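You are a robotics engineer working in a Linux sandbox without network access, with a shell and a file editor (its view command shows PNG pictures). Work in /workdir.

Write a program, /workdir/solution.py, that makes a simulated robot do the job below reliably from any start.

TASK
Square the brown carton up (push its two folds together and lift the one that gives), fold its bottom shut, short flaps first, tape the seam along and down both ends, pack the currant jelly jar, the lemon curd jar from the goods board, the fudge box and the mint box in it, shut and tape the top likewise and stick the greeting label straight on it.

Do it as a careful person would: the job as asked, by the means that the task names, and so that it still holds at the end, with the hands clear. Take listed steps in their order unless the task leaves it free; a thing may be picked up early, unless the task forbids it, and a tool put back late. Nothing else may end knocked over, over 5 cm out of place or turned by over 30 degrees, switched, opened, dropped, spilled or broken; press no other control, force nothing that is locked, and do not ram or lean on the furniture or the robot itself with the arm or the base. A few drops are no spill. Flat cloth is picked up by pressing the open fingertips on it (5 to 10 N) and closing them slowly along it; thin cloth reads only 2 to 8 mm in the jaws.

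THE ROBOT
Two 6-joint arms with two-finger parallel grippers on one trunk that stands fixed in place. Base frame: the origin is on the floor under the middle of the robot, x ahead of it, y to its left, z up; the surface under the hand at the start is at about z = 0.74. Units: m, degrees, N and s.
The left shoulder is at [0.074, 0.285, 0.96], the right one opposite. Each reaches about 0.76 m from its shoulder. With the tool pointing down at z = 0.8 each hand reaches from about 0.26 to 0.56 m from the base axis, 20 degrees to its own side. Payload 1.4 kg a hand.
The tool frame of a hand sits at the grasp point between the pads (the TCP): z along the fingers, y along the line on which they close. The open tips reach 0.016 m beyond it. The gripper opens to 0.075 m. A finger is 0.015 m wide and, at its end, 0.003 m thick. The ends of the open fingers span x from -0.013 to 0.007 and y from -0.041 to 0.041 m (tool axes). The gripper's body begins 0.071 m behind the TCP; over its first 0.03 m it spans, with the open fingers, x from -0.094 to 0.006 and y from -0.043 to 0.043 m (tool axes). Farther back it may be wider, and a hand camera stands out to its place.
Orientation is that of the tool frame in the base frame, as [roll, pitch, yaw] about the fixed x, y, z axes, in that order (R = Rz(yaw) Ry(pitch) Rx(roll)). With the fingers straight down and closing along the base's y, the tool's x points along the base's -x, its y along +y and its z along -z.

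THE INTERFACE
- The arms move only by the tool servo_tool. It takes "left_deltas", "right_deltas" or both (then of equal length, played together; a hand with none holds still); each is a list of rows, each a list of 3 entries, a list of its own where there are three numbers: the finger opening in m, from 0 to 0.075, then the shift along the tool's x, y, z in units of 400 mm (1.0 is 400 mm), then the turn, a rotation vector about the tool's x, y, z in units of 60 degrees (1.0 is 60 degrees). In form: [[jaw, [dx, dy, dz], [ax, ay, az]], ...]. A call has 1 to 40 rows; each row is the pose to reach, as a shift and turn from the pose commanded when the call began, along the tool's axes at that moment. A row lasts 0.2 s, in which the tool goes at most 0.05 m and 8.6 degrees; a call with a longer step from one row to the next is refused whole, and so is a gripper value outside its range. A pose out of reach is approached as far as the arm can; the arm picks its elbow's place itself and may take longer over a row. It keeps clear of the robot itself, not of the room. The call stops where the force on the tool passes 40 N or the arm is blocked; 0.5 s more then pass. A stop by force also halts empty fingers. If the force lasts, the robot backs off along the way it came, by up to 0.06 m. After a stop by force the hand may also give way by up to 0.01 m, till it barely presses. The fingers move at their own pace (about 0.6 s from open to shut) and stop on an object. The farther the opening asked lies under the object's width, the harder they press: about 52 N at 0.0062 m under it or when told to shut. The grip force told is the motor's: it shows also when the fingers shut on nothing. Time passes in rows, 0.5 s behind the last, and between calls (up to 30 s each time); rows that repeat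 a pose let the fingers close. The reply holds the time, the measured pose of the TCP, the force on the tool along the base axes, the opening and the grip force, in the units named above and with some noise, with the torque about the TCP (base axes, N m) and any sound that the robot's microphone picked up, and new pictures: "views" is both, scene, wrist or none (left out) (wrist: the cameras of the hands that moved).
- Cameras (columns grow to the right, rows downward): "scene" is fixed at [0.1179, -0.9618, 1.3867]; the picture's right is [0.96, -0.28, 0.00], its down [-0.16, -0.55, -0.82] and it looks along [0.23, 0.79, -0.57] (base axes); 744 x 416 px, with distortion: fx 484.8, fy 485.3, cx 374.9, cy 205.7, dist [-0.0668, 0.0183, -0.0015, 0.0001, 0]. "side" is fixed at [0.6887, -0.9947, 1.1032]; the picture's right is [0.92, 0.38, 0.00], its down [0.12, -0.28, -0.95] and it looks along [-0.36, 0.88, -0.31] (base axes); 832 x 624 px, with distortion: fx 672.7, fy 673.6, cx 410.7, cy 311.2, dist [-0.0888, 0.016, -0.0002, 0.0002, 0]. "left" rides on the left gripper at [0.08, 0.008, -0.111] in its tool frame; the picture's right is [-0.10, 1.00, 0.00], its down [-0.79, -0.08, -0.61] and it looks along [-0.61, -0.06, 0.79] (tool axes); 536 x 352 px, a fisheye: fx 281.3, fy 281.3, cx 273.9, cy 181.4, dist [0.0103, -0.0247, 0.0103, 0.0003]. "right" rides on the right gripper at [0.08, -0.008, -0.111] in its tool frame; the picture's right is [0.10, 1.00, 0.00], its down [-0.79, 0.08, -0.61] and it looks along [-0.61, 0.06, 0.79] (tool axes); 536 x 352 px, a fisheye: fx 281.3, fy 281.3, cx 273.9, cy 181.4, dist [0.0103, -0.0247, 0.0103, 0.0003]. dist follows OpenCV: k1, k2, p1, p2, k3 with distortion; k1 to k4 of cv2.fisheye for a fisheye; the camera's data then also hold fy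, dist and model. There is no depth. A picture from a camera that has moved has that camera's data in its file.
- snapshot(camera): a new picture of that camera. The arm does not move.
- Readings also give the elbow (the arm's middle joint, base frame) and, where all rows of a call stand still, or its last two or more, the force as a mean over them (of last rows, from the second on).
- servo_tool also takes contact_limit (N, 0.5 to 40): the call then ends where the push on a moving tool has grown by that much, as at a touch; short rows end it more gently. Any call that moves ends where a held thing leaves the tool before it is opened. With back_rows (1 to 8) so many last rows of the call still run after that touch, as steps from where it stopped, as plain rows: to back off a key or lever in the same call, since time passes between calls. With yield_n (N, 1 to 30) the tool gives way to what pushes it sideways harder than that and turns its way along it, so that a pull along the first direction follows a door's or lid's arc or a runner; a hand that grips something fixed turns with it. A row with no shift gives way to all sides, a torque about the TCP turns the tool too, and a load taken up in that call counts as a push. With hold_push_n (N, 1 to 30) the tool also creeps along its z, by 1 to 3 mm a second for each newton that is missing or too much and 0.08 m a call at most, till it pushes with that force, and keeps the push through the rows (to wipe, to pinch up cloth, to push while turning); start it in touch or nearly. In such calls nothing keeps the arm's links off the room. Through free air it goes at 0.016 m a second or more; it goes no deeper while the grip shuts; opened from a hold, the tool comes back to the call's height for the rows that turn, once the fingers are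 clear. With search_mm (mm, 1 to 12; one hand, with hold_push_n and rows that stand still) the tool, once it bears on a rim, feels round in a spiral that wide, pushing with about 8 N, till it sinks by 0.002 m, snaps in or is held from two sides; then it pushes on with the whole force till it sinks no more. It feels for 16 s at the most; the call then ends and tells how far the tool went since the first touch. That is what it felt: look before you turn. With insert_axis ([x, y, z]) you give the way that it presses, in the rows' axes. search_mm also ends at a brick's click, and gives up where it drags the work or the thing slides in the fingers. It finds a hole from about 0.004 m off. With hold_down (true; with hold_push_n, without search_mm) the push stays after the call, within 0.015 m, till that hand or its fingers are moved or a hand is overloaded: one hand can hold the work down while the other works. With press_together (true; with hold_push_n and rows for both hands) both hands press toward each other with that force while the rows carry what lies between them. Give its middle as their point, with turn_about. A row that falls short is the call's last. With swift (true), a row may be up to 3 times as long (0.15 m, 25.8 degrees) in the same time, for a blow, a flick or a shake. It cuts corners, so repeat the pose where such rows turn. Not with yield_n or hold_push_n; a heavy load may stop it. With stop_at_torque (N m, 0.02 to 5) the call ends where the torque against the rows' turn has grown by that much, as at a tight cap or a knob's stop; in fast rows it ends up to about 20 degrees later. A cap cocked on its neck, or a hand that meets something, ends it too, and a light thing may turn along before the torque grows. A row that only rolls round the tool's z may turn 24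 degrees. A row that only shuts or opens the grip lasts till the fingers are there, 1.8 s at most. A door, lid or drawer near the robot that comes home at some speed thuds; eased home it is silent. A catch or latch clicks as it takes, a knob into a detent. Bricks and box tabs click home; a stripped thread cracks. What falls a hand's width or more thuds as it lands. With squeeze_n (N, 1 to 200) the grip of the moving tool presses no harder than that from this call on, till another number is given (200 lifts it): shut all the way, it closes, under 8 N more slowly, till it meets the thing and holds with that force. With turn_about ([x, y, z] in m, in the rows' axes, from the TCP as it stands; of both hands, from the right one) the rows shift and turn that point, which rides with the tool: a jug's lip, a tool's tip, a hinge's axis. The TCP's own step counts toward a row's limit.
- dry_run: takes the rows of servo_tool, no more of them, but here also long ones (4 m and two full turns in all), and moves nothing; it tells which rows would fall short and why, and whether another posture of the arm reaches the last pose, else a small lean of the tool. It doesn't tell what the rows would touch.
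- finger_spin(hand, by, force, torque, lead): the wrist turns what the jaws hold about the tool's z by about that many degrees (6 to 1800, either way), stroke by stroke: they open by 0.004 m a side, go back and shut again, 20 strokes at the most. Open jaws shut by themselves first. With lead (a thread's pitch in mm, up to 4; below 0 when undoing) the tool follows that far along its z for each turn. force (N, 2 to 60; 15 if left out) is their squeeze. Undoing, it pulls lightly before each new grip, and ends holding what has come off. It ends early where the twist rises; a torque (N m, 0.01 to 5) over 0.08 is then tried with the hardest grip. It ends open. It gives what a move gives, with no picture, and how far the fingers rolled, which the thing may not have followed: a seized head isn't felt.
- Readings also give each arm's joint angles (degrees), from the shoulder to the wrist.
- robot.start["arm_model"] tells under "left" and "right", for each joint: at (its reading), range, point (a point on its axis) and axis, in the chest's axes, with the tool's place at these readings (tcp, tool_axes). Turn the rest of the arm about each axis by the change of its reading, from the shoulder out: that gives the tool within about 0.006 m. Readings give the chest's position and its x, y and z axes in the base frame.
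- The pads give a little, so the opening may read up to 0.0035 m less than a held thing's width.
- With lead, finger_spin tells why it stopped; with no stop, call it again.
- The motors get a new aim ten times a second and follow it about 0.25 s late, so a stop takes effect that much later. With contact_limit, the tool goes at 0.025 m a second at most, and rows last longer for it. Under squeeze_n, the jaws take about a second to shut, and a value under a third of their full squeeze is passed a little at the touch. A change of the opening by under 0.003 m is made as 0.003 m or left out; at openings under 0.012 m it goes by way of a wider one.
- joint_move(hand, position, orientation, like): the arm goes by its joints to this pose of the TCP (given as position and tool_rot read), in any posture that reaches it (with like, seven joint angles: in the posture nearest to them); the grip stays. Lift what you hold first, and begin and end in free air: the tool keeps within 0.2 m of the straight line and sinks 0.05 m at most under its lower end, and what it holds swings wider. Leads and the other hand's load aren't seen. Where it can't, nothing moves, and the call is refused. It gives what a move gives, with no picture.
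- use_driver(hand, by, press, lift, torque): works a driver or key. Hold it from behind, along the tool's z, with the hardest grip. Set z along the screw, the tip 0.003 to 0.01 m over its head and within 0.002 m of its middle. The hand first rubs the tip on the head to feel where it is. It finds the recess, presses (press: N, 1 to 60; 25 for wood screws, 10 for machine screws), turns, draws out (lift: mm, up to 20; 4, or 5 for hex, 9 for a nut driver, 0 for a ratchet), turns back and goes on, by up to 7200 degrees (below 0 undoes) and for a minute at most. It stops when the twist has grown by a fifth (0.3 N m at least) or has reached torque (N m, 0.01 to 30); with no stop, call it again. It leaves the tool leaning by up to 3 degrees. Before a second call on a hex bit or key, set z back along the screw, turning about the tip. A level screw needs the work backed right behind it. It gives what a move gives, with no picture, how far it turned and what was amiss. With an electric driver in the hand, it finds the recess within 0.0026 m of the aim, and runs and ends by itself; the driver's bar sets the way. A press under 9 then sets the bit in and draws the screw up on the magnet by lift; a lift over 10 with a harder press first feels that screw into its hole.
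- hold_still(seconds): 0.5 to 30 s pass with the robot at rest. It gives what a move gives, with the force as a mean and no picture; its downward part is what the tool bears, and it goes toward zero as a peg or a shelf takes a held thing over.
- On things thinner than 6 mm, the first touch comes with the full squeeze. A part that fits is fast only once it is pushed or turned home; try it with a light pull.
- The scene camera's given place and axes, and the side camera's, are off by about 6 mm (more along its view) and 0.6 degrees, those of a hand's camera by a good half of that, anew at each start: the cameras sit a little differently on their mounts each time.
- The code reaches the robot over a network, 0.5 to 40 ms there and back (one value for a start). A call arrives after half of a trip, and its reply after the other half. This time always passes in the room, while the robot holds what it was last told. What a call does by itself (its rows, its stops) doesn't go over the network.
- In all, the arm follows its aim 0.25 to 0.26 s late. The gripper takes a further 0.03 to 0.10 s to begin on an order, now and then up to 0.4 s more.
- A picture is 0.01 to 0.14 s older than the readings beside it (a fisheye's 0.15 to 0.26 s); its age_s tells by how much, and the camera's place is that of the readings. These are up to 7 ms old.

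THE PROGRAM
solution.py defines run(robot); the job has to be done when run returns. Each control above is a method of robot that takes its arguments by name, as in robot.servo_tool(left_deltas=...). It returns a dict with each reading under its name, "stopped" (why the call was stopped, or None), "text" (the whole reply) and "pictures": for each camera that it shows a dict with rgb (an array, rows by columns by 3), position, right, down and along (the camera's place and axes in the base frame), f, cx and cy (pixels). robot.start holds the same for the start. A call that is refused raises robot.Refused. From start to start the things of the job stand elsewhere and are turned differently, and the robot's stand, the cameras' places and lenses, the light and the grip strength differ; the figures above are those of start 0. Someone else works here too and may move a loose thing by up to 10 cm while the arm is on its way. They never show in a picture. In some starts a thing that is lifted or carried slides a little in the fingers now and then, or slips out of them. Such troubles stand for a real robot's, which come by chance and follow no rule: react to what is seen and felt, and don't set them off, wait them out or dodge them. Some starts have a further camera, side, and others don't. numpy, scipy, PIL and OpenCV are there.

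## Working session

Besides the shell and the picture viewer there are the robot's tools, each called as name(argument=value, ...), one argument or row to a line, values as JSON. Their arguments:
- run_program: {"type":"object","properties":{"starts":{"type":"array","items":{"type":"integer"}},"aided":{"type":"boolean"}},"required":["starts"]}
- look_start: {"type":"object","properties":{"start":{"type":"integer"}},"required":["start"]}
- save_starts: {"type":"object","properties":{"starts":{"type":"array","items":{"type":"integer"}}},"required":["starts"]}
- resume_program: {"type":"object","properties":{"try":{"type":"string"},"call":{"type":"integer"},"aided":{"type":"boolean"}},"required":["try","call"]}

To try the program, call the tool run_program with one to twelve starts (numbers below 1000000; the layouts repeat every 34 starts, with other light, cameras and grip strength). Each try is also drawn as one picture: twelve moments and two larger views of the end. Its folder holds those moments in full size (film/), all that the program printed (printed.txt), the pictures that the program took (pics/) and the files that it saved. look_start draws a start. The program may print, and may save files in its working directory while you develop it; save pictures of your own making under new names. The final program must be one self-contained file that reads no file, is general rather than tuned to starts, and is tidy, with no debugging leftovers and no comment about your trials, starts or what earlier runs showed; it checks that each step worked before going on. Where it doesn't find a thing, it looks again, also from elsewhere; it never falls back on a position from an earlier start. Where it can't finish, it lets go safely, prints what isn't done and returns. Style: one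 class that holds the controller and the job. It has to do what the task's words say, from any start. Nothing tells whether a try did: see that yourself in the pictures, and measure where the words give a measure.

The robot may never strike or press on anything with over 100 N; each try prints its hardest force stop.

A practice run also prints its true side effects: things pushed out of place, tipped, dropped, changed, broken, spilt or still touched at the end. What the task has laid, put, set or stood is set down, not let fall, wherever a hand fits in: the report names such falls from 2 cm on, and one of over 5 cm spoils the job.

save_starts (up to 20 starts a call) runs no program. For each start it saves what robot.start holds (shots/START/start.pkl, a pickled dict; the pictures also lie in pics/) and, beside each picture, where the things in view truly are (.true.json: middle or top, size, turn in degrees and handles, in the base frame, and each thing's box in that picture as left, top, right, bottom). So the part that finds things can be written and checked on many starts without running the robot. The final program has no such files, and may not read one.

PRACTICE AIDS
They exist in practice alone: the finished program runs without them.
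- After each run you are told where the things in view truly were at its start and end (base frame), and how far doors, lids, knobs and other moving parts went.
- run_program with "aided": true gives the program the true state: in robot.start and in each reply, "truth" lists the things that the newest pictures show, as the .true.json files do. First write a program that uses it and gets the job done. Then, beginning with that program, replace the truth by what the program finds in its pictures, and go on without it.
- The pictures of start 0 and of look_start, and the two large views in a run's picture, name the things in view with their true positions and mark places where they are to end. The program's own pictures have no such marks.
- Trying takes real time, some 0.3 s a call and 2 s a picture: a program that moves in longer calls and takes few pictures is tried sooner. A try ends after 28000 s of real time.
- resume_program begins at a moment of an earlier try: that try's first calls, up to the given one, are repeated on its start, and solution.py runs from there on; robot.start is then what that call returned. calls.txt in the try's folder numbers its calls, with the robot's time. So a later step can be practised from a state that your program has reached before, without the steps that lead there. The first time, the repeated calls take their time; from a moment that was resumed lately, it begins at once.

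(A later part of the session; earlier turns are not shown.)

```bash
cd /workdir; cat src/76_tape.py
```

```text
    # ------------------------------------------------------------------ taping

    @staticmethod
    def gun_grips(rolled):
        """Tool poses in the gun's frame: the one kind is for taping, the other reaches it where it lies."""
        return pose([-0.087, -0.024, 0.029], attitude(0, [12, 5, 19], 180) if rolled else attitude(0, [35, 25, 45]))

    def plan_gun(self, frames, rolled):
        """The right hand's best grip on the gun at each of some frames, and its worth."""
        grips = self.gun_grips(rolled)
        tools = np.array(frames) @ grips[:, None]
        tools = np.concatenate([tools, backed(tools, 0.06)], 1)
        best, worth = self.choose("right", tools, [0, 0.001, 0.001], 0.012, jaw=0.05, skip=FINGERTIPS,
                                  ignore=["tape gun"], other=False)
        return SimpleNamespace(hand="right", grip=grips[best], worth=worth)

    def parking_place(self):
        """A place near the gun's own where it can be taken in the grip for taping."""
        home = self.gun_home
        x, y, turn = options(np.arange(max(self.edge + 0.1, 0.32), 0.53, 0.02), home[1, 3] + np.arange(-0.02, 0.07, 0.02),
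                             np.arange(65, 116, 10))
        frames = pose(np.c_[x, y, 0 * x + TABLE], spin(2, turn + np.degrees(np.arctan2(y + 0.3, x - 0.06))))
        points = place(frames, GUN_BALLS[:, :3])
        room = np.minimum(self.room(points, ("tape gun",)) - 0.05,
                          self.distance(points, block(self.at["carton"], [0.22, 0.16, 0.3])).min(-1) - 0.14)
        ease = np.min([self.solve("right", frames[:, None] @ self.gun_grips(rolled))[1].max(1) for rolled in (0, 1)], 0)
        return frames[np.argmax(np.minimum(ease, 15) * 0.005 + np.minimum(room, 0) - 0.1 * np.abs(y - home[1, 3]))]

    def take_gun(self, rolled, also=()):
        """Pick the tape gun up by its handle, in a grip that serves at other frames too."""
        for attempt in range(3):
            grip = self.reach_for("tape gun", lambda: self.plan_gun([self.at["tape gun"], *also], rolled), 0.05, 0.06).grip
            tool = self.at["tape gun"] @ grip
            self.line(right=tool, speed=0.06)
            self.settle("right")
            if 0.018 < self.grip("right", 0, squeeze_n=200) < 0.026:
                self.take("tape gun", "right", inverse(grip), 0.46, GUN_BALLS, (-0.01, -0.015, 0.029))
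                self.line(right=shifted(tool, 0.04 * UP), speed=0.05, hold=1)
                return
            self.leave("right", 0.05, backed(tool, 0.06))
        raise Unfinished("the tape gun cannot be gripped")

    def put_down(self, hand, frame, jaw, back=0.06):
        """Set what a hand bears down at a frame and let go of it."""
        load = self.load[hand]
        tool = frame @ inverse(load.frame)
        self.make_way(hand, tool)
        self.go(hand, shifted(tool, 0.03 * UP), speed=0.15)
        self.settle(hand, within=0.004, tries=1)
        self.line(**{hand: shifted(tool, 0.002 * UP)}, speed=0.025)
        self.load[hand] = None
        self.line(**{hand: tool}, hold=2, push={hand: -UP})
        self.leave(hand, jaw, backed(tool, back))
        self.note(load.name, frame)

    def move_gun(self, frame):
        self.take_gun(False, [frame])
        self.put_down("right", frame, 0.05)

    def rolling_gun(self, seam, stops):
        """Tool poses that have the roller's axis at places (along, up) of the seam's frame, the gun leaning onward."""
        along, up, lean = np.transpose(stops)
        axes = spin(1, lean) @ aim(EY, -UP)
        return seam @ pose(np.stack([along, 0 * along, up], -1), axes) @ pose(-ROLLER) @ inverse(self.load["right"].frame)

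    def plan_shutting(self, seam, other):
        """Where the left hand's open fingertips press both long flaps down, out of the gun's way."""
        along, pitch, turn = options([0.04, 0.055, 0.07], np.arange(20, 56, 5), [-15, 0, 15])
        tools = seam @ tip_at(np.outer(along, EX), attitude(180 + turn, pitch))
        cost = 0.1 * np.abs(along - 0.05) + 0.0001 * (np.abs(pitch - 38) + 2 * np.abs(turn))
        best, worth = self.choose("left", np.stack([shifted(tools, z * UP) for z in (0.08, 0)], 1), cost, 0.012, jaw=OPEN,
                                  ignore=("carton",) + self.packed, other=other)
        return SimpleNamespace(tool=tools[best], worth=worth)

    def plan_steadying(self, seam, others):
        """Where a left fingertip, leaning enough to grip, holds the carton while the gun goes down the far end."""
        spots = place(seam, lattice(np.arange(-0.08, 0.09, 0.04), [-0.058, 0.058], [0]))
        yaw, lean, roll = options(np.arange(-180, 180, 10), [49, 56], [90, -90])
        tools = tip_at(spots[:, None], attitude(yaw, lean, roll)).reshape(-1, 4, 4)
        q, margin = self.solve("left", tools)
        tools, q = tools[margin > 2], q[margin > 2]
        balls = self.arm_balls("left", q, 0, FINGERTIPS)
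        gap = np.min([self.apart("left", *balls, other) for other in others], 0)
        best, worth = self.choose("left", np.stack([shifted(tools, z * UP) for z in (0.02, 0)], 1),
                                  0.01 * tools[:, 2, 2], np.minimum(gap, 0.025), jaw=0, skip=FINGERTIPS,
                                  ignore=("carton",) + self.packed, other=False,
                                  extra=[block(seam @ pose(-0.06 * UP), [0.217, 0.157, 0.1])])
        return SimpleNamespace(tool=tools[best], worth=worth)

    def roll(self, seam, stops, speed=0.025, hold=0):
        """Move the gun through stops; says how many stretches of tape were heard to come off."""
        heard = len(self.sounds)
        if not self.line(right=self.rolling_gun(seam, stops), speed=speed, hold=hold):
            raise Unfinished("the tape gun was stopped")
        return self.sounds[heard:].count("rip")

    def bear(self, seam, onward, down):
        """Press the roller on the carton while the left hand holds against it; says whether tape came off."""
        heard, force, weight = len(self.sounds), onward * seam[:3, 0], self.push["left"][2] * UP
        self.lean(left=weight - (0.6 if weight.any() else 1) * force, right=force - down * UP, rows=5)
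        return "rip" in self.sounds[heard:]

    def stamp(self, seam, stop, onward, down):
        """Bring the roller up to the carton and press until the tape takes."""
        self.settle("right", within=0.003)
        self.roll(seam, [stop], 0.02)
        return any(self.bear(seam, force * onward, force * down) for force in (5.5, 6, 7.5))

    def shut(self, end, hold):
        """Press the long flaps flat with the left fingertips."""
        self.go("left", shifted(hold, 0.08 * UP), OPEN)
        self.settle("left")
        self.line(left=shifted(hold, 0.02 * UP), speed=0.04, push={"left": -5 * UP})
        self.jaw["left"] = 0.026
        self.line(left=shifted(hold, 0.002 * UP), speed=0.02, hold=3, push={"left": -HOLDING * UP})
        if self.miss("left")[2] > 0.012:
            raise Unfinished("the flaps do not go down")
        self.bends.update({(end, side): 90.0 for side in HINGE})
        self.note("carton", self.at["carton"])

    def lay_tape(self, end):
        """Run the gun up one end wall, along the seam and down the other, and cut; says whether all was laid."""
        seam, r = self.seam(end), ROLLER_RADIUS
        edge, onward = LENGTH / 2 + CARD, seam[:3, 0]
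        wall, upright, first, last, deep, high = edge + r, 5, 15, 52, -0.044, -0.011
        backing = self.plan_pinch(place(seam, [-0.028 * UP]), [onward], ["left"]).tools["left"][0]
        self.go("left", shifted(backing, 0.02 * onward), 0)
        self.go("right", self.rolling_gun(seam, [(-wall - 0.02, deep, upright)])[0])
        self.settle("left")
        self.line(left=backing, speed=0.03)
        self.bearing["right"] = place(self.load["right"].frame, ROLLER)
        heard = len(self.sounds)
        laid = [self.stamp(seam, (-wall, deep, upright), 1, 0)]
        laid.append(self.roll(seam, [(-wall, high, upright)], 0.02, 1))
        slid = np.clip(self.miss("right") @ onward - 0.003, -0.01, 0.015) * onward
        seam, backing = shifted(seam, slid), shifted(backing, slid)
        self.bear(seam, 0, 0)
        self.line(shifted(backing, 0.02 * onward), self.rolling_gun(seam, [(-wall - 0.006, high, upright)]), speed=0.04)
        self.note("carton", shifted(self.at["carton"], slid))
        hold = self.plan_shutting(seam, self.solve("right", self.rolling_gun(seam, [(-0.025, r, first)]))[0][0]).tool
        self.shut(end, hold)
        self.roll(seam, [(-wall - 0.002, r + 0.004, first), (-edge + 0.008, r + 0.012, first)], 0.04)
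        laid.append(self.stamp(seam, (-edge + 0.008, r, first), 0, 1))
        self.bear(seam, 0.8, 7)
        rest = [(-0.02, r, first + 5), (0.04, r, 38), (edge + 0.008, r, last), (wall, deep, last), (wall + 0.01, deep, 28)]
        laid.append(self.roll(seam, rest[:1]))
        self.line(left=shifted(hold, 0.012 * UP), speed=0.02, push={"left": 0 * UP})
        self.line(left=shifted(hold, 0.04 * UP + 0.03 * onward))
        steady = self.plan_steadying(seam, self.solve("right", self.rolling_gun(seam, rest))[0]).tool
        self.go("left", shifted(steady, 0.02 * UP), 0)
        self.line(left=steady, speed=0.025)
        self.lean(left=-HOLDING * UP)
        laid.append(self.roll(seam, rest[1:3], hold=1))
        self.bear(seam, 0, 0)
        self.roll(seam, [(wall + 0.012, r, last), (wall + 0.012, high, last)], 0.04)
        laid.append(self.stamp(seam, (wall, high, last), -1, 0))
        seam = shifted(seam, np.clip(self.miss("right") @ onward + 0.003, -0.015, 0.01) * onward)
        laid.append(self.roll(seam, [(wall, deep - 0.004, last)], 0.02, 1))
        whole = all(laid) and "snap" not in self.sounds[heard:]
        heard = len(self.sounds)
        for lean in (42, 36, 30, 24, 18):
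            self.roll(seam, [(wall + 0.0003 * (42 - lean), deep - 0.004, lean)], 0.02, 1)
            if "snap" in self.sounds[heard:]:
                break
        self.bear(seam, 0, 0)
        self.roll(seam, [(wall + 0.03, deep, 35), (wall + 0.03, 0.05, 35)], 0.06)
        self.bearing["right"] = TIP * UP
        self.lean(left=0 * UP)
        self.line(left=shifted(steady, 0.025 * UP))
        self.rest("left")
        return whole

    def tape(self, end):
        """Shut an end's folded flaps and tape them."""
        self.rest("left")
        if self.gun_home is None:
            self.gun_home = self.at["tape gun"]
            self.move_gun(self.parking_place())
        for attempt in range(2):
            parked = self.at["tape gun"]
            self.take_gun(True)
            whole = self.lay_tape(end)
            self.put_down("right", parked, 0.05)
            self.taped += (end,)
            self.inspect(self.at["carton"])
            if whole:
                return
            self.bring(end, 0.04)
        raise Unfinished(f"the tape does not hold on the {end}")
```

```bash
cd /workdir; cat runs/075_start27/log.txt | cut -c1-260 | tail -70
```

```text
[137] 368s rest:617 l[356 443 967] e[-2 2 -2] o3/0 r0 w0.0 
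[138] 372s reach_for:1148 r[392 -577 807] e[-1 -2 1] o7/1 r0 w50.0 
[142] 377s take_gun:1714 r[430 -577 759] e[0 -1 2] o4/0 r0 w50.0 
[144] 381s take_gun:1716 r[430 -576 756] e[-0 -0 -0] o1/0 r0 w21.8 
[145] 382s take_gun:1718 r[432 -577 796] e[2 -1 -1] o39/6 r1 w21.8 
[146] 385s put_down:1728 r[255 -599 789] e[-1 1 2] o12/4 r0 w21.8 
[147] 386s put_down:1730 r[255 -600 760] e[-1 -0 1] o13/4 r0 w21.8 
[148] 388s put_down:1732 r[255 -600 757] e[-1 -0 0] o8/1 r0 w21.8 
[149] 389s leave:1488 r[255 -599 756] e[-1 1 -1] o4/1 r0 w49.8 
[150] 390s leave:1489 r[222 -609 804] e[-2 3 -2] o8/1 r1 w49.8 
[151] 397s reach_for:1148 r[238 -604 815] e[-1 2 2] o6/1 r0 w49.8 
[155] 402s take_gun:1714 r[248 -598 755] e[-0 1 0] o4/1 r0 w49.8 
[156] 404s take_gun:1716 r[248 -599 755] e[0 0 0] o4/1 r0 w21.8 
[157] 406s take_gun:1718 r[250 -598 794] e[2 1 -0] o23/4 r1 w21.8 
[158] 409s lay_tape:1807 l[413 -39 891] e[1 -1 -1] o5/1 r1 w0.0 
[159] 416s lay_tape:1808 r[566 -283 1070] e[-2 1 2] o34/8 r1 w21.8 
[160] 417s lay_tape:1810 l[423 -55 893] e[1 1 1] o4/1 r0 w0.0 
[162] 420s lay_tape:1813 r[536 -256 876] e[0 1 -0] o44/9 r0 w21.8 
[163] 422s lay_tape:1813 l[422 -56 893] e[1 -0 1] o29/6 r0 w0.0 r[534 -253 875] e[-2 5 -1] o43/10 r1 w21.8 
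[164] 424s lay_tape:1813 l[422 -57 893] e[0 -1 1] o31/7 r0 w0.0 r[534 -253 875] e[-1 5 -1] o46/11 r1 w21.8 
[165] 425s lay_tape:1813 l[422 -58 894] e[0 -2 2] o39/8 r0 w0.0 r[534 -254 875] e[-1 4 -1] o50/13 r1 w21.8 
[166] 428s lay_tape:1814 r[530 -255 901] e[-5 2 -7] o55/13 r2 w21.8 
[167] 429s lay_tape:1817 l[423 -56 893] e[1 -0 1] o3/0 r0 w0.0 r[531 -256 905] e[-4 2 -4] o52/10 r1 w21.8 
[168] 430s lay_tape:1818 l[411 -37 890] e[-0 0 -2] o4/1 r0 w0.0 r[534 -260 907] e[-3 2 -1] o45/9 r1 w21.8 
[169] 435s shut:1791 l[448 -100 998] e[-0 2 -2] o6/1 r0 w74.9 
[172] 441s shut:1793 l[447 -103 945] e[-1 -0 6] o56/9 r0 w75.0 
[173] 443s shut:1795 l[448 -105 925] e[0 -3 3] o82/14 r1 w26.6 
[174] 446s lay_tape:1822 r[528 -236 947] e[3 2 2] o44/9 r0 w21.8 
[176] 449s lay_tape:1823 r[524 -237 935] e[0 1 2] o44/10 r0 w21.8 
   [177] None ['heard: rip']
[177] 450s lay_tape:1823 l[448 -105 925] e[0 -3 3] o82/14 r1 w26.6 r[519 -237 927] e[-5 1 -6] o5/0 r1 w21.8 rip 
[178] 452s lay_tape:1824 l[448 -105 925] e[0 -2 3] o82/14 r1 w26.6 r[519 -236 927] e[-6 2 -6] o23/5 r1 w21.8 
   [179] None ['heard: rip, rip, rip']
[179] 457s lay_tape:1826 r[481 -166 927] e[-4 2 -6] o22/4 r1 w21.8 rip rip rip 
[180] 458s lay_tape:1827 l[448 -105 929] e[0 -2 -3] o9/1 r0 w26.6 
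[181] 459s lay_tape:1828 l[434 -77 958] e[1 -1 -2] o5/0 r0 w26.6 
[182] 462s lay_tape:1830 l[485 -52 943] e[-1 0 4] o5/1 r1 w0.0 
[183] 464s lay_tape:1831 l[485 -52 922] e[-1 0 2] o7/1 r0 w0.0 
[184] 465s lay_tape:1832 l[484 -53 921] e[-2 -0 1] o62/10 r0 w0.0 
   [185] None ['heard: rip, rip, rip']
   [186] None ['right hand out of reach, approached as far as the arm can: row 20 (row 20: the arm would meet the other arm; short by 0.004 m and 0.0 degrees)', 'heard: rip, rip']
[187] 476s lay_tape:1833 r[410 -44 896] e[1 -1 1] o27/4 r0 w21.8 rip rip rip rip rip STOP None
[187] 476s FAILED taping its bottom Unfinished('the tape gun was stopped') ['<lambda>:2109', 'tape:1862', 'lay_tape:1833', 'roll:1774']
[187] 476s real 203 cpu 3 CK failed
```

```bash
cd /workdir; cat src/00_head.py
```

```text
"""Erect, tape, pack, seal and label a carton with a two-armed robot.

All planning is done in true base coordinates. The joint readings carry constant offsets, which are
measured from overlapping pictures at the outset and are taken out of every reading and command.
"""
import itertools
import re
from types import SimpleNamespace

import cv2
import numpy as np
from scipy import sparse
from scipy.linalg import block_diag
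from scipy.optimize import least_squares
from scipy.spatial.transform import Rotation

HANDS = ("left", "right")
SIDE = {"left": -1.0, "right": 1.0}
MATE = {"left": "right", "right": "left"}
TABLE = 0.74
EX, EY, UP = np.eye(3)
DOWN = np.diag([-1.0, 1.0, -1.0])

# The arm: link lengths (m), the forearm's crook, the TCP seen from the wrist's centre, joint ranges.
UPPER_ARM, FOREARM, WRIST, CROOK = 0.264, 0.2522, 0.074, np.radians(13.76)
SHOULDER_OUT, SHOULDER_Z = 0.02, 0.96
WRIST_TO_TCP = np.array([0.044, 0.0, 0.1662])
JOINT_RANGE = np.radians([[-148, 173], [-88, 118], [2, 175], [-88, 88], [2, 178], [-118, 118]])
WORKING_RANGE = np.radians([[-110, 120], [-88, 118], [30, 175], [-88, 88], [12, 168], [-118, 118]])
JOINT_STIFFNESS = np.array([80.0, 80.0, 80.0, 10.0, 10.0, 10.0])
JOINT_FLEX = np.radians([0.0, 0.04, 0.04, 0.45, 0.9, 0.0])
JOINT_PLAY = np.radians([0.13, 0.04, 0.02, 0.02, 0.04, 0.03])
JOINT_LAG = np.radians([0.17, 0.45, 0.43, 0.33, 0.3, 0.3])
GREATEST_LEAD = np.array([0.082, np.radians(13.3)])
TIP, FINGERTIPS = 0.015, 14
ARM_DOUBT = np.r_[np.radians([1.5, 0.6, 0.6, 3, 3, 4]), [0.01] * 3, [0.015] * 3, [0.003, 0.003, 0.006], [0.005] * 3]
VIEW_DOUBT = np.array([0.0007] * 3 + [0.002] * 3)
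OPEN = 0.075

REST = {"left": (-25, 5, 100, 55, 90, 0), "right": (-35, 5, 100, 55, 90, 0)}

# Postures (degrees) high over the table whose pictures overlap and tell the joints' offsets apart.
SURVEY = {
    "left": [(46, 22, 110, 69, 131, 6), (32, 29, 80, 73, 113, -91), (31, 22, 94, 48, 81, -92),
             (40, 10, 133, -16, 111, -95), (26, -20, 97, 74, 123, -64), (-33, 22, 116, 76, 45, -11),
             (21, 31, 87, 71, 85, 96), (37, -22, 110, 66, 57, 71), (13, 5, 138, -10, 71, 94)],
    "right": [(-35, 13, 128, 6, 47, 68), (-11, 33, 94, 68, 46, 89), (-15, 33, 82, 70, 101, 87),
              (-21, 25, 107, 76, 50, -22), (58, -32, 107, 76, 89, 91), (-19, -24, 103, 73, 120, -70),
              (-2, 12, 134, -11, 133, -76), (21, 7, 126, 12, 131, -91), (16, 33, 75, 70, 115, -84)],
}


class Unfinished(Exception):
    """A step did not work and cannot be mended."""


def unit(v):
    v = np.asarray(v, float)
    return v / np.linalg.norm(v, axis=-1, keepdims=True)


def rotation(vector):
    return Rotation.from_rotvec(np.asarray(vector, float)).as_matrix()


def rotvec(matrix):
    return Rotation.from_matrix(matrix).as_rotvec()


def spin(axis, degrees):
    """Rotation about coordinate axis 0, 1 or 2; degrees may be an array."""
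    a = np.radians(degrees)
    out = np.zeros(np.shape(a) + (3, 3))
    i, j = (axis + 1) % 3, (axis + 2) % 3
    out[..., axis, axis] = 1
    out[..., i, i] = out[..., j, j] = np.cos(a)
    out[..., j, i] = np.sin(a)
    out[..., i, j] = -np.sin(a)
    return out


def pose(position=(0, 0, 0), matrix=np.eye(3)):
    position, matrix = np.asarray(position, float), np.asarray(matrix, float)
    out = np.zeros(np.broadcast_shapes(position.shape[:-1], matrix.shape[:-2]) + (4, 4))
    out[..., :3, :3], out[..., :3, 3], out[..., 3, 3] = matrix, position, 1
    return out


def inverse(frame):
    return np.linalg.inv(frame)


def place(frame, points):
    """Points given in a frame, or in each of several frames, in the parent frame."""
    points = np.asarray(points, float)
    shift = frame[..., :3, 3] if points.ndim == 1 else frame[..., None, :3, 3]
    return points @ np.swapaxes(frame[..., :3, :3], -1, -2) + shift


def shifted(frame, by):
    out = np.array(frame)
    out[..., :3, 3] += by
    return out


def backed(tool, by):
    """Tool poses drawn back along their fingers."""
    return shifted(tool, -by * tool[..., :3, 2])


def blend(a, b, t):
    turn = rotation(rotvec(b[:3, :3] @ a[:3, :3].T) * t)
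    return pose(a[:3, 3] + (b[:3, 3] - a[:3, 3]) * t, turn @ a[:3, :3])


def aim(z, x):
    """Tool axes with the fingers along z and the flat side as near to x as that allows."""
    z = unit(z)
    y = unit(np.cross(z, x))
    return np.stack([np.cross(y, z), y, np.broadcast_to(z, y.shape)], -1)


def attitude(yaw=0.0, pitch=0.0, roll=0.0, lean=0.0):
    """Tool axes: fingers down, pitched toward the heading yaw, leaned sideways, rolled about themselves."""
    return spin(2, yaw) @ spin(1, -np.asarray(pitch)) @ spin(0, lean) @ DOWN @ spin(2, roll)


def tip_at(point, axes):
    """Tool pose that has the fingertips at a point."""
    return pose(np.asarray(point, float) - TIP * axes[..., 2], axes)


def heading(v):
    return np.degrees(np.arctan2(v[1], v[0]))


def wrap(degrees, period=360.0):
    return (degrees + period / 2) % period - period / 2


def options(*values):
    """All combinations of some values, one array for each."""
    return np.array(np.meshgrid(*values, indexing="ij"), float).reshape(len(values), -1)


def lattice(*values):
    return options(*values).T


def block(frame, size, rounding=0.0, seamless=()):
    """A box about a frame, its upright edges rounded; at its seamless ends (1, -1 along z) no edge shows."""
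    return SimpleNamespace(frame=frame, half=np.asarray(size, float) / 2, rounding=rounding, seamless=seamless)


def brick(centre, size):
    return block(pose(centre), size)


def disc(centre, diameter, height):
    return block(pose(centre), [diameter, diameter, height], diameter / 2)


STANCES = attitude(*options(np.arange(-180, 180, 15), np.arange(5, 66, 10), np.arange(-180, 180, 30)))

# A colour has a hue where its tones, less those of the table's wood, give over 1 with these weights.
HUES = {"red": (3.3, 0, 0), "yellow": (0, -2.5, 0), "green": (-2.5, -1.5, 0), "blue": (-0.8, 1.6, 0),
        "white": (0, 1.5, 3)}
JAR = [disc([0, 0, 0.036], 0.053, 0.072)]
BOX = [brick([0, 0, 0.021], [0.05, 0.07, 0.042]), brick([0, 0, 0.0418], [0.042, 0.034, 0.0006])]
BOARD = 0.008
ROLLER, ROLLER_RADIUS = np.array([0.1055, -0.06, 0.029]), 0.013
GUN_BALLS = np.array([(0.028 * np.cos(a), 0.028 * np.sin(a), 0.029, 0.03) for a in np.radians(np.arange(0, 360, 60))]
                     + [(0.065, -0.035, 0.029, 0.03), (0.1055, -0.06, 0.042, 0.015), (0.1055, -0.06, 0.016, 0.015)]
                     + [(x, -0.025, 0.029, 0.02) for x in (-0.12, -0.15, -0.175)])

# Each thing's parts about the middle of its foot, points of a telling hue, and the turn that leaves it alike.
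SHAPES = {
    "tape gun": ([disc([0, 0, 0.029], 0.108, 0.048), disc([0, 0, 0.029], 0.074, 0.051),
                  disc(ROLLER, 0.026, 0.052), brick([-0.124, -0.025, 0.029], [0.127, 0.021, 0.031])],
                 [("red", (0.022, 0, 0.055)), ("red", (-0.022, 0, 0.055)), ("red", (-0.125, -0.025, 0.04))], 360),
    "label": ([brick([0, 0, 0.0745], [0.114, 0.076, 0.001])],
              [("red", (0.047, 0.031, 0.075)), ("white", (0.028, 0, 0.075)), ("white", (-0.032, 0, 0.075))], 180),
    "fudge box": (BOX, [("green", (0, 0.026, 0.04)), ("green", (0, -0.026, 0.04))], 180),
    "mint box": (BOX, [("blue", (0, 0.026, 0.04)), ("blue", (0, -0.026, 0.04))], 180),
    "currant jelly jar": (JAR, [("red", (0, 0, 0.02))], 0),
    "lemon curd jar": (JAR, [("yellow", (0, 0, 0.025))], 0),
    "goods board": ([brick([0, 0, BOARD / 2], [0.18, 0.18, BOARD])], [], 90),
}
GOODS = ("currant jelly jar", "lemon curd jar", "fudge box", "mint box")

# Where the goods go in the carton's frame: the jars share one end, so that the other end's flap can be bent far in.
SLOTS = dict(zip(GOODS, [(-0.072, -0.032), (-0.072, 0.032), (0.0, -0.032), (0.04, 0.036)]))

# The carton's frame: x along the seam toward the right wall, y toward the front wall, z toward the top.
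LENGTH, WIDTH, HEIGHT, CARD, FLAP = 0.21, 0.15, 0.101, 0.0035, 0.076
HINGE = {"left": 0.047, "right": 0.047, "front": 0.0515, "back": 0.0515}
OPPOSITE = {"left": "right", "right": "left", "front": "back", "back": "front"}
ENDS = {"bottom": -1, "top": 1}
FLAT, SPRUNG, RELAXED, SHUT = 88.0, 15.0, 7.0, 0.0528
GRIPPED, SETTING_TIME = 55, 15
SURE = 0.45
HOLDING = 8.5


class CartonPacker:
    """The controller and the job."""

    def __init__(self, robot):
        self.robot = robot
        self.reply = robot.start
        self.base = {h: np.array([0.06, -0.3 * SIDE[h], 0.0]) for h in HANDS}
        self.offset = {h: np.zeros(6) for h in HANDS}
        self.stand = {h: np.eye(4) for h in HANDS}
        self.load = {h: None for h in HANDS}
        self.sense = {h: np.zeros(6) for h in HANDS}
        self.push = {h: np.zeros(3) for h in HANDS}
        self.bearing = {h: TIP * UP for h in HANDS}
        self.sent = {h: self.read_pose(h) for h in HANDS}
        self.goal = {h: self.joints(h) for h in HANDS}
        self.trim = {h: np.zeros(6) for h in HANDS}
        self.jaw = {h: OPEN for h in HANDS}
        self.sounds = []
        self.mount = {}
        self.fixed = {}
        self.wood = {}
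        self.at = {}
        self.packed = ()
        self.taped = ()
        self.gun_home = None
        self.shear = FLAT
        self.bends = {key: 0.0 for key in itertools.product(ENDS, HINGE)}
        self.obstacles = {
            "table": block(pose([0.6, 0, TABLE - 0.1]), [0.9, 2.0, 0.2]),
            "plate": block(pose([0.04, 0, 0.851]), [0.264, 1.0, 0.076]),
            "left shoulder": block(pose(self.base["left"] + 0.92 * UP), [0.15, 0.15, 0.16], 0.075),
            "right shoulder": block(pose(self.base["right"] + 0.92 * UP), [0.15, 0.15, 0.16], 0.075),
            "mast": block(pose([0.0, 0, 1.3]), [0.07, 0.07, 0.9], 0.035),
        }
```

```bash
cd /workdir; cat src/10_kin.py src/20_move.py
```

```text
    # ------------------------------------------------------------------ kinematics

    def chain(self, hand, q):
        """Tool pose, joint places and joint axes for joint angles of any leading shape."""
        q = np.asarray(q, float)
        side, d = SIDE[hand], np.degrees(q)
        turn = spin(2, side * d[..., 0])
        out, across = turn[..., 0], turn[..., 1]

        def link(length, angle):
            return length * (np.sin(angle)[..., None] * out + np.cos(angle)[..., None] * UP)

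        shoulder = self.base[hand] + SHOULDER_OUT * out + SHOULDER_Z * UP
        elbow = shoulder + link(UPPER_ARM, q[..., 1])
        wrist = elbow + link(FOREARM, q[..., 1] + q[..., 2] - CROOK)
        centre = wrist + link(WRIST, q[..., 1:4].sum(-1))
        pitched = turn @ spin(1, d[..., 1:4].sum(-1) - 180)
        axes = pitched @ spin(0, side * (90 - d[..., 4])) @ DOWN @ spin(2, side * d[..., 5])
        places = np.stack([shoulder - SHOULDER_OUT * out, shoulder, elbow, wrist, centre, centre], -2)
        turns = np.stack([side * turn[..., 2], across, across, across, -side * pitched[..., 0], side * axes[..., 2]], -2)
        stand = self.stand[hand]
        return stand @ pose(centre + axes @ WRIST_TO_TCP, axes), place(stand, places), turns @ stand[:3, :3].T

    def forward(self, hand, q):
        return self.chain(hand, q)[0]

    def solve(self, hand, tool):
        """Joint angles for tool poses, and how far (degrees) they stay inside their ranges."""
        tool = inverse(self.stand[hand]) @ tool
        side, axes = SIDE[hand], tool[..., :3, :3]
        centre = tool[..., :3, 3] - axes @ WRIST_TO_TCP - self.base[hand]
        azimuth = np.arctan2(centre[..., 1], centre[..., 0])
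        local = np.swapaxes(spin(2, np.degrees(azimuth)), -1, -2) @ axes
        q5 = np.arccos(np.clip(side * local[..., 1, 2], -1, 1))
        pitch = np.arctan2(local[..., 0, 2], local[..., 2, 2]) % (2 * np.pi)
        r = np.hypot(centre[..., 0], centre[..., 1]) - SHOULDER_OUT - WRIST * np.sin(pitch)
        z = centre[..., 2] - SHOULDER_Z - WRIST * np.cos(pitch)
        cosine = (r * r + z * z - UPPER_ARM ** 2 - FOREARM ** 2) / (2 * UPPER_ARM * FOREARM)
        bend = np.arccos(np.clip(cosine, -1, 1))
        q2 = np.arctan2(r, z) - np.arctan2(FOREARM * np.sin(bend), UPPER_ARM + FOREARM * np.cos(bend))
        rest = spin(1, np.degrees(pitch) - 180) @ spin(0, side * (90 - np.degrees(q5))) @ DOWN
        roll = np.swapaxes(rest, -1, -2) @ local
        q6 = side * np.arctan2(roll[..., 1, 0], roll[..., 0, 0])
        q = np.stack([side * azimuth, q2, bend + CROOK, pitch - q2 - bend - CROOK, q5, q6], -1)
        read = q - self.offset[hand]
        margin = np.degrees(np.minimum(read - WORKING_RANGE[:, 0], WORKING_RANGE[:, 1] - read).min(-1))
        return q, margin - 200 * np.maximum(cosine - 1, 0)

    def jacobian(self, hand, q):
        tool, places, turns = self.chain(hand, q)
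        return np.vstack([np.cross(turns, tool[:3, 3] - places).T, turns.T])

    def read_pose(self, hand):
        turn = Rotation.from_euler("xyz", self.reply[hand + "_tool_rot"], degrees=True)
        return pose(self.reply[hand + "_position"], turn.as_matrix())

    def joints(self, hand):
        """True joint angles now."""
        read = self.solve(hand, self.stand[hand] @ self.read_pose(hand))[0]
        return read + self.offset[hand] + self.give(hand, read)

    def give(self, hand, q):
        """What the joints yield beyond their motors, to weight and to play."""
        tool, places, turns = self.chain(hand, q)
        weights = [(1.2, (places[1] + places[2]) / 2, 1), (1.0, (places[2] + places[3]) / 2, 2),
                   (0.6, places[4], 3), (0.8, place(tool, [-0.03, 0, -0.1]), 5)]
        torque = sum(-9.81 * mass * np.cross(turns, centre - places)[:, 2] * (np.arange(6) <= last)
                     for mass, centre, last in weights)
        return JOINT_FLEX * (torque - self.burden(hand, q)) - JOINT_PLAY * self.sense[hand]

    def burden(self, hand, q):
        """Joint torques that bear the hand's load and make its push."""
        tool, places, turns = self.chain(hand, q)
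        forces = [(self.push[hand], self.bearing[hand])]
        if self.load[hand] is not None:
            forces.append((9.81 * self.load[hand].mass * UP, self.load[hand].centre))
        return sum(np.cross(turns, place(tool, point) - places) @ force for force, point in forces)

    def tool(self, hand):
        """True tool pose now."""
        return self.forward(hand, self.joints(hand))

    def aimed(self, hand):
        """The tool pose last asked for."""
        return self.forward(hand, self.goal[hand])

    def width(self, hand):
        return self.reply[hand + "_width"]

    # ------------------------------------------------------------------ clearance

    @staticmethod
    def hand_balls(jaw):
        """Balls (x, y, z, radius in tool axes) that cover the gripper; the fingertips come first."""
        finger = [(0, 0.0015, 0.012, 0.003), (-0.004, 0.0015, 0.004, 0.004), (0.002, 0.002, -0.008, 0.004),
                  (-0.018, 0.002, -0.008, 0.004), (0, 0.003, -0.022, 0.006), (-0.015, 0.003, -0.022, 0.006),
                  (-0.031, 0.003, -0.022, 0.006)]
        finger += [(x, 0.009, -0.04, 0.009) for x in (-0.003, -0.025, -0.047)]
        finger += [(x, 0.019, -0.058, 0.01) for x in np.linspace(-0.004, -0.084, 5)]
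        balls = [(x, s * (jaw / 2 + y), z, r) for x, y, z, r in finger for s in (-1, 1)]
        balls += [(x, y, -0.07, 0.012) for x in np.linspace(-0.006, -0.082, 4) for y in (-0.032, 0, 0.032)]
        balls += [(-0.085, 0, -0.097, 0.015)] + [(-0.044, 0, z, 0.031) for z in (-0.1, -0.13, -0.16)]
        balls += [(x, 0, -0.122, 0.009) for x in (0, 0.02, 0.04, 0.06)] + [(0.087, 0, -0.12, 0.02)]
        return np.array(balls)

    def arm_balls(self, hand, q, jaw=None, skip=0):
        """Centres and radii of balls that cover the hand, its load and the arm."""
        tool, places, turns = self.chain(hand, q)
        local = self.hand_balls(self.jaw[hand] if jaw is None else jaw)[skip:]
        if self.load[hand] is not None:
            local = np.vstack([local, self.load[hand].balls])
        centres = place(tool, local[:, :3])
        shoulder, elbow, wrist, centre = (places[..., i, :] for i in range(1, 5))
        motor = -SIDE[hand] * turns[..., 4, :]
        arm = [(centre + 0.045 * motor, 0.036), (centre + 0.068 * motor, 0.035), (wrist, 0.045),
               ((wrist + centre) / 2, 0.035), ((shoulder + elbow) / 2, 0.04)]
        arm += [(elbow + (wrist - elbow) * t, 0.05) for t in (0, 0.25, 0.5, 0.75)]
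        return (np.concatenate([centres, np.stack([p for p, _ in arm], -2)], -2),
                np.r_[local[:, 3], [r for _, r in arm]])

    @staticmethod
    def distance(points, box):
        p = np.abs((points - box.frame[:3, 3]) @ box.frame[:3, :3]) - box.half
        flat = p[..., :2] + box.rounding
        flat = np.linalg.norm(np.maximum(flat, 0), axis=-1) + np.minimum(flat.max(-1), 0) - box.rounding
        return np.hypot(np.maximum(flat, 0), np.maximum(p[..., 2], 0)) + np.minimum(np.maximum(flat, p[..., 2]), 0)

    def clearance(self, hand, q, jaw=None, skip=0, ignore=(), other=True, extra=()):
        """Least distance of an arm from the obstacles and the other arm; skip leaves out the first balls."""
        centres, radii = self.arm_balls(hand, q, jaw, skip)
        boxes = [box for name, box in self.obstacles.items() if not name.startswith(tuple(ignore))] + list(extra)
        gap = np.min([(self.distance(centres, box) - radii).min(-1) for box in boxes], 0)
        return gap if other is False else np.minimum(gap, self.apart(hand, centres, radii, other))

    def apart(self, hand, centres, radii, other=True):
        """Least distance of an arm's balls from the other arm, as it stands or at given joint angles."""
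        theirs, sizes = self.arm_balls(MATE[hand], self.goal[MATE[hand]] if other is True else other, skip=FINGERTIPS)
        big, large = radii > 0.009, sizes > 0.009
        gaps = np.linalg.norm(centres[..., big, None, :] - theirs[..., None, large, :], axis=-1)
        return (gaps - radii[big, None] - sizes[large]).min((-1, -2)) - 0.01

    def fitting(self, tools, solids, jaw, skip=0):
        """Least distance of the gripper alone from some solids."""
        balls = self.hand_balls(jaw)[skip:]
        centres = place(tools, balls[:, :3])
        return np.min([(self.distance(centres, solid) - balls[:, 3]).min(-1) for solid in solids], 0)

    def choose(self, hand, tools, cost=0.0, enough=0.02, **options):
        """Index and worth (m of clearance, roughly) of the best of several pose sequences [option, step]."""
        q, margin = self.solve(hand, tools)
        margin = margin.min(-1)
        jump = np.degrees(np.abs(np.diff(q, axis=1)).max((1, 2), initial=0))
        ease = np.minimum(margin - 10, 0) * 0.0012 - 0.2 * (margin < 1.5) - (jump > 120)
        cost, enough = np.broadcast_to(cost, ease.shape), np.broadcast_to(enough, ease.shape)
        hope = ease + enough - cost
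        order = np.argsort(-hope)
        best, worth = order[0], -np.inf
        for start in range(0, min(len(order), 1200), 30):
            part = order[start:start + 30]
            if hope[part[0]] <= worth:
                break
            total = ease[part] - cost[part] + np.minimum(self.clearance(hand, q[part], **options).min(-1), enough[part])
            if total.max() > worth:
                best, worth = part[np.argmax(total)], total.max()
        return best, worth + cost[best]

    def stance(self, hand, points, axes=STANCES, cost=0.0, enough=0.015, **options):
        """Of several attitudes, the one in which the shut fingertips best reach a row of points, and its worth."""
        tools = np.stack([tip_at(point, axes) for point in points], 1)
        best, worth = self.choose(hand, tools, cost, enough, **{"jaw": 0, "skip": FINGERTIPS, **options})
        return axes[best], worth

    def route(self, hand, target, **options):
        """Joint-space corners of a clear way from the present goal to the target joints."""
        ends = np.array([self.goal[hand], target])
        gaps, tips = self.clearance(hand, ends, **options), self.forward(hand, ends)[:, :3, 3]
        low = np.minimum(WORKING_RANGE[:, 0] + self.offset[hand] + 0.05, ends.min(0))
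        high = np.maximum(WORKING_RANGE[:, 1] + self.offset[hand] - 0.05, ends.max(0))
        rng = np.random.default_rng(0)

        def advance(a, b, room):
            """How far the straight way from a to b is clear; close to either end less room will do."""
            q = np.linspace(a, b, int(np.abs(b - a).max() / 0.04) + 2)
            away = np.linalg.norm(self.forward(hand, q)[:, None, :3, 3] - tips, axis=-1)
            want = np.minimum(room, (gaps - 0.002 + 0.15 * away).min(1))
            blocked = np.flatnonzero(self.clearance(hand, q, **options) < want)
            return b if not len(blocked) else q[max(blocked[0] - 2, 0)]

        def backed_off(q, back, up):
            tool = self.forward(hand, q)
            moved, margin = self.solve(hand, shifted(tool, up * UP - back * tool[:3, 2]))
            return moved if margin > 1 else q

        def searched(room):
            steps = [(0, 0.04), (0.04, 0), (0.03, 0.08), (0.1, 0), (0.04, 0.15), (0.06, 0.24)]
            trees = [[[q]] + [[q, advance(q, backed_off(q, *step), room)] for step in steps] for q in ends]
            for first, last in sorted(itertools.product(*trees), key=lambda ways: len(ways[0]) + len(ways[1])):
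                if advance(first[-1], last[-1], room) is last[-1]:
                    return first + last[::-1]
            for turn in range(400):
                wish = np.clip(ends[0] + (ends[1] - ends[0]) * rng.uniform(0, 1, 6) + rng.normal(0, 0.5, 6), low, high)
                for tree in trees[::1 if turn % 2 else -1]:
                    way = min(tree, key=lambda way: np.linalg.norm((way[-1] - wish) * [3, 3, 2, 1, 1, 0.6]))
                    wish, aimed = advance(way[-1], wish, room), wish
                    tree.append(way + [wish])
                if wish is aimed:
                    return trees[0][-1] + trees[1][-1][-2::-1]
            return None

        for room in (0.025, 0.012):
            corners = searched(room)
            if corners:
                way = [corners.pop(0)]
                while corners:
                    last = max(i for i, q in enumerate(corners) if i == 0 or advance(way[-1], q, room) is q)
                    way, corners = way + [corners[last]], corners[last + 1:]
                return way
        raise Unfinished(f"the {hand} arm has no clear way")
    # ------------------------------------------------------------------ motion

    def command(self, hand, q):
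        """The pose to send so that the soft arm comes to rest at the true joint angles q."""
        lead = self.burden(hand, q) / JOINT_STIFFNESS
        strain = np.linalg.norm((self.jacobian(hand, q) @ lead).reshape(2, 3), axis=1) / GREATEST_LEAD
        q = (q - self.offset[hand] - self.give(hand, q) + self.trim[hand] + JOINT_LAG * self.sense[hand]
             + lead / max(1, *strain))
        q = np.clip(q, JOINT_RANGE[:, 0] + 0.01, JOINT_RANGE[:, 1] - 0.01)
        return inverse(self.stand[hand]) @ self.forward(hand, q)

    def play(self, paths, hold=0, push=None, **options):
        """Run joint paths of equal length, a row for each entry; False if the robot stopped short.

        push gives for each hand the force (N) that it is to exert by the end, or a list of forces along the way.
        """
        rows = {}
        for hand, path in paths.items():
            rows[hand], last = [], self.goal[hand]
            forces = np.vstack([self.push[hand], (push or {}).get(hand, self.push[hand])])
            for k, q in enumerate(list(path) + [path[-1]] * hold):
                at = (len(forces) - 1) * (k + 1) / len(path)
                self.push[hand] = np.array([np.interp(at, np.arange(len(forces)), part) for part in forces.T])
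                self.sense[hand] = np.clip(self.sense[hand] + (q - last) / JOINT_LAG, -1, 1)
                rows[hand].append(self.command(hand, q))
                last = q
        if not self.send(rows, **options):
            return False
        for hand, path in paths.items():
            self.goal[hand] = path[-1]
        return True

    def send(self, rows, last_jaw=None, **options):
        """Run rows of commanded poses; with last_jaw the fingers change their opening only at the end."""
        rows = self.thinned(rows)
        count = len(next(iter(rows.values())))
        size = -(-count // -(-count // 40))
        for first in range(0, count, size):
            deltas = {}
            for hand, poses in rows.items():
                local = inverse(self.sent[hand]) @ np.array(poses[first:first + size])
                deltas[hand + "_deltas"] = []
                for k, step in enumerate(local, first):
                    if last_jaw is not None and k >= count - 3:
                        self.jaw[hand] = last_jaw
                    turn = np.degrees(rotvec(step[:3, :3]))
                    deltas[hand + "_deltas"].append([float(self.jaw[hand]), (step[:3, 3] / 0.4).tolist(), (turn / 60).tolist()])
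            self.reply = self.robot.servo_tool(**deltas, **options)
            for line in re.findall("heard: (.*)", self.reply["text"]):
                self.sounds += re.findall("[a-z]+", line)
            if self.reply["stopped"] or "out of reach" in self.reply["text"]:
                self.resync(HANDS if self.reply["stopped"] else rows)
                return False
            for hand in rows:
                self.sent[hand] = rows[hand][first:first + size][-1]
        return True

    def thinned(self, rows):
        """The same rows with more put in wherever a step is longer than the robot takes."""
        out = {hand: [] for hand in rows}
        last = {hand: self.sent[hand] for hand in rows}
        for step in zip(*rows.values()):
            step = dict(zip(rows, step))
            count = max(self.row_count(last[hand], step[hand], 0.245, 42) for hand in rows)
            for hand in rows:
                out[hand] += [blend(last[hand], step[hand], (i + 1) / count) for i in range(count)]
            last = step
        return out

    @staticmethod
    def row_count(a, b, speed, turn_speed):
        shift = np.linalg.norm(b[:3, 3] - a[:3, 3]) / speed
        turn = np.degrees(np.linalg.norm(rotvec(b[:3, :3] @ a[:3, :3].T))) / turn_speed
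        return max(1, int(np.ceil(max(shift, turn) / 0.2 - 1e-6)))

    def resync(self, hands):
        """After a stop the robot's aim is unknown: set it anew where the arms have come to rest."""
        for hand in hands:
            self.push[hand], self.trim[hand], self.sense[hand] = np.zeros(3), np.zeros(6), np.zeros(6)
            self.goal[hand] = self.joints(hand)
            anew = self.sent[hand] = self.command(hand, self.goal[hand])
            angles = Rotation.from_matrix(anew[:3, :3]).as_euler("xyz", degrees=True)
            try:
                self.reply = self.robot.joint_move(hand=hand, position=anew[:3, 3].tolist(), orientation=angles.tolist(),
                                                   like=list(self.reply[hand + "_joint angles"]))
            except self.robot.Refused:
                self.sent[hand] = self.read_pose(hand)

    def line(self, left=None, right=None, speed=0.1, turn_speed=35, **options):
        """Move through tool poses in straight pieces; given both, the hands keep in step."""
        stops = {h: np.reshape(p, (-1, 4, 4)) for h, p in zip(HANDS, (left, right)) if p is not None}
        paths, last = {h: [] for h in stops}, {h: self.aimed(h) for h in stops}
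        for step in zip(*stops.values()):
            step = dict(zip(stops, step))
            count = max(self.row_count(last[h], step[h], speed, turn_speed) for h in stops)
            for h in stops:
                q, margin = self.solve(h, np.array([blend(last[h], step[h], (i + 1) / count) for i in range(count)]))
                if margin.min() < -6:
                    raise Unfinished(f"a place is out of the {h} arm's reach")
                paths[h] += list(q)
            last = step
        return self.play(paths, **options)

    def sweep(self, corners, speed=0.22, **options):
        """Move one or both arms through joint-space corners."""
        paths = {}
        for hand, points in corners.items():
            q = np.vstack([np.linspace(a, b, 30)[1:] for a, b in zip(points, points[1:])])
            q = np.vstack([points[0], q])
            tools = self.forward(hand, q)
            shift = np.linalg.norm(np.diff(tools[:, :3, 3], axis=0), axis=1) / speed
            turn = np.linalg.norm(rotvec(tools[1:, :3, :3] @ np.swapaxes(tools[:-1, :3, :3], 1, 2)), axis=1) / 0.68
            paths[hand] = (q, np.r_[0, np.cumsum(np.maximum(shift, turn) + 1e-9)])
        count = int(max(clock[-1] for _, clock in paths.values()) / 0.2) + 1
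        return self.play({hand: np.array([np.interp(np.linspace(0, clock[-1], count + 1)[1:], clock, q[:, j])
                                          for j in range(6)]).T for hand, (q, clock) in paths.items()}, **options)

    def go(self, hand, tool, jaw=None, speed=0.22, hold=0, **options):
        """Bring a hand to a pose by a way that keeps clear of all obstacles."""
        target, margin = self.solve(hand, tool)
        if margin < -2:
            raise Unfinished(f"a place is out of the {hand} arm's reach")
        widest = self.jaw[hand] if jaw is None else max(jaw, self.jaw[hand])
        corners = self.route(hand, target, jaw=widest, **options)
        self.trim[hand] = np.zeros(6)
        if not self.sweep({hand: corners}, speed, hold=2 if jaw not in (None, self.jaw[hand]) else hold, last_jaw=jaw):
            raise Unfinished(f"the {hand} arm was stopped on its way")

    def settle(self, *hands, within=0.002, tries=2):
        """Shake the joints' friction out of free hands until they stand where they were asked to."""
        for attempt in range(tries):
            off = [h for h in hands if np.linalg.norm(self.miss(h)) > within]
            if not off:
                return
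            rows = {}
            for hand in off:
                self.trim[hand] += 0.6 * (self.goal[hand] - self.joints(hand)) * (attempt > 0)
                way = np.where(self.sense[hand] < 0, -1, 1)
                self.sense[hand] = np.zeros(6)
                rows[hand] = [self.command(hand, self.goal[hand] - size * way * JOINT_LAG)
                              for size in (2.3, -2.3, 1.8, -1.5, 1.2, -1.0, 0)]
            self.send(rows)

    def lean(self, rows=4, **push):
        """Let standing hands exert forces."""
        return self.play({hand: [self.goal[hand]] * rows for hand in push}, push=push)

    def miss(self, hand):
        """How far the point that bears on the work stands from where it was asked to."""
        return place(self.tool(hand), self.bearing[hand]) - place(self.aimed(hand), self.bearing[hand])

    def grip(self, hand, jaw, rows=4, **options):
        self.jaw[hand] = jaw
        self.play({hand: [self.goal[hand]]}, hold=rows - 1, **options)
        return self.width(hand)

    def rest(self, *hands):
        """Take hands out of the way, high on their own sides."""
        for hand in hands:
            self.go(hand, self.forward(hand, np.radians(REST[hand])))

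    def make_way(self, hand, tools):
        """Send the other arm to rest if it stands near poses that this one is to take."""
        if self.apart(hand, *self.arm_balls(hand, self.solve(hand, tools)[0])).min() < 0.06:
            self.rest(MATE[hand])

    def point(self, hand, local=TIP * UP):
        """Where a point of the tool is now."""
        return place(self.tool(hand), local)
```

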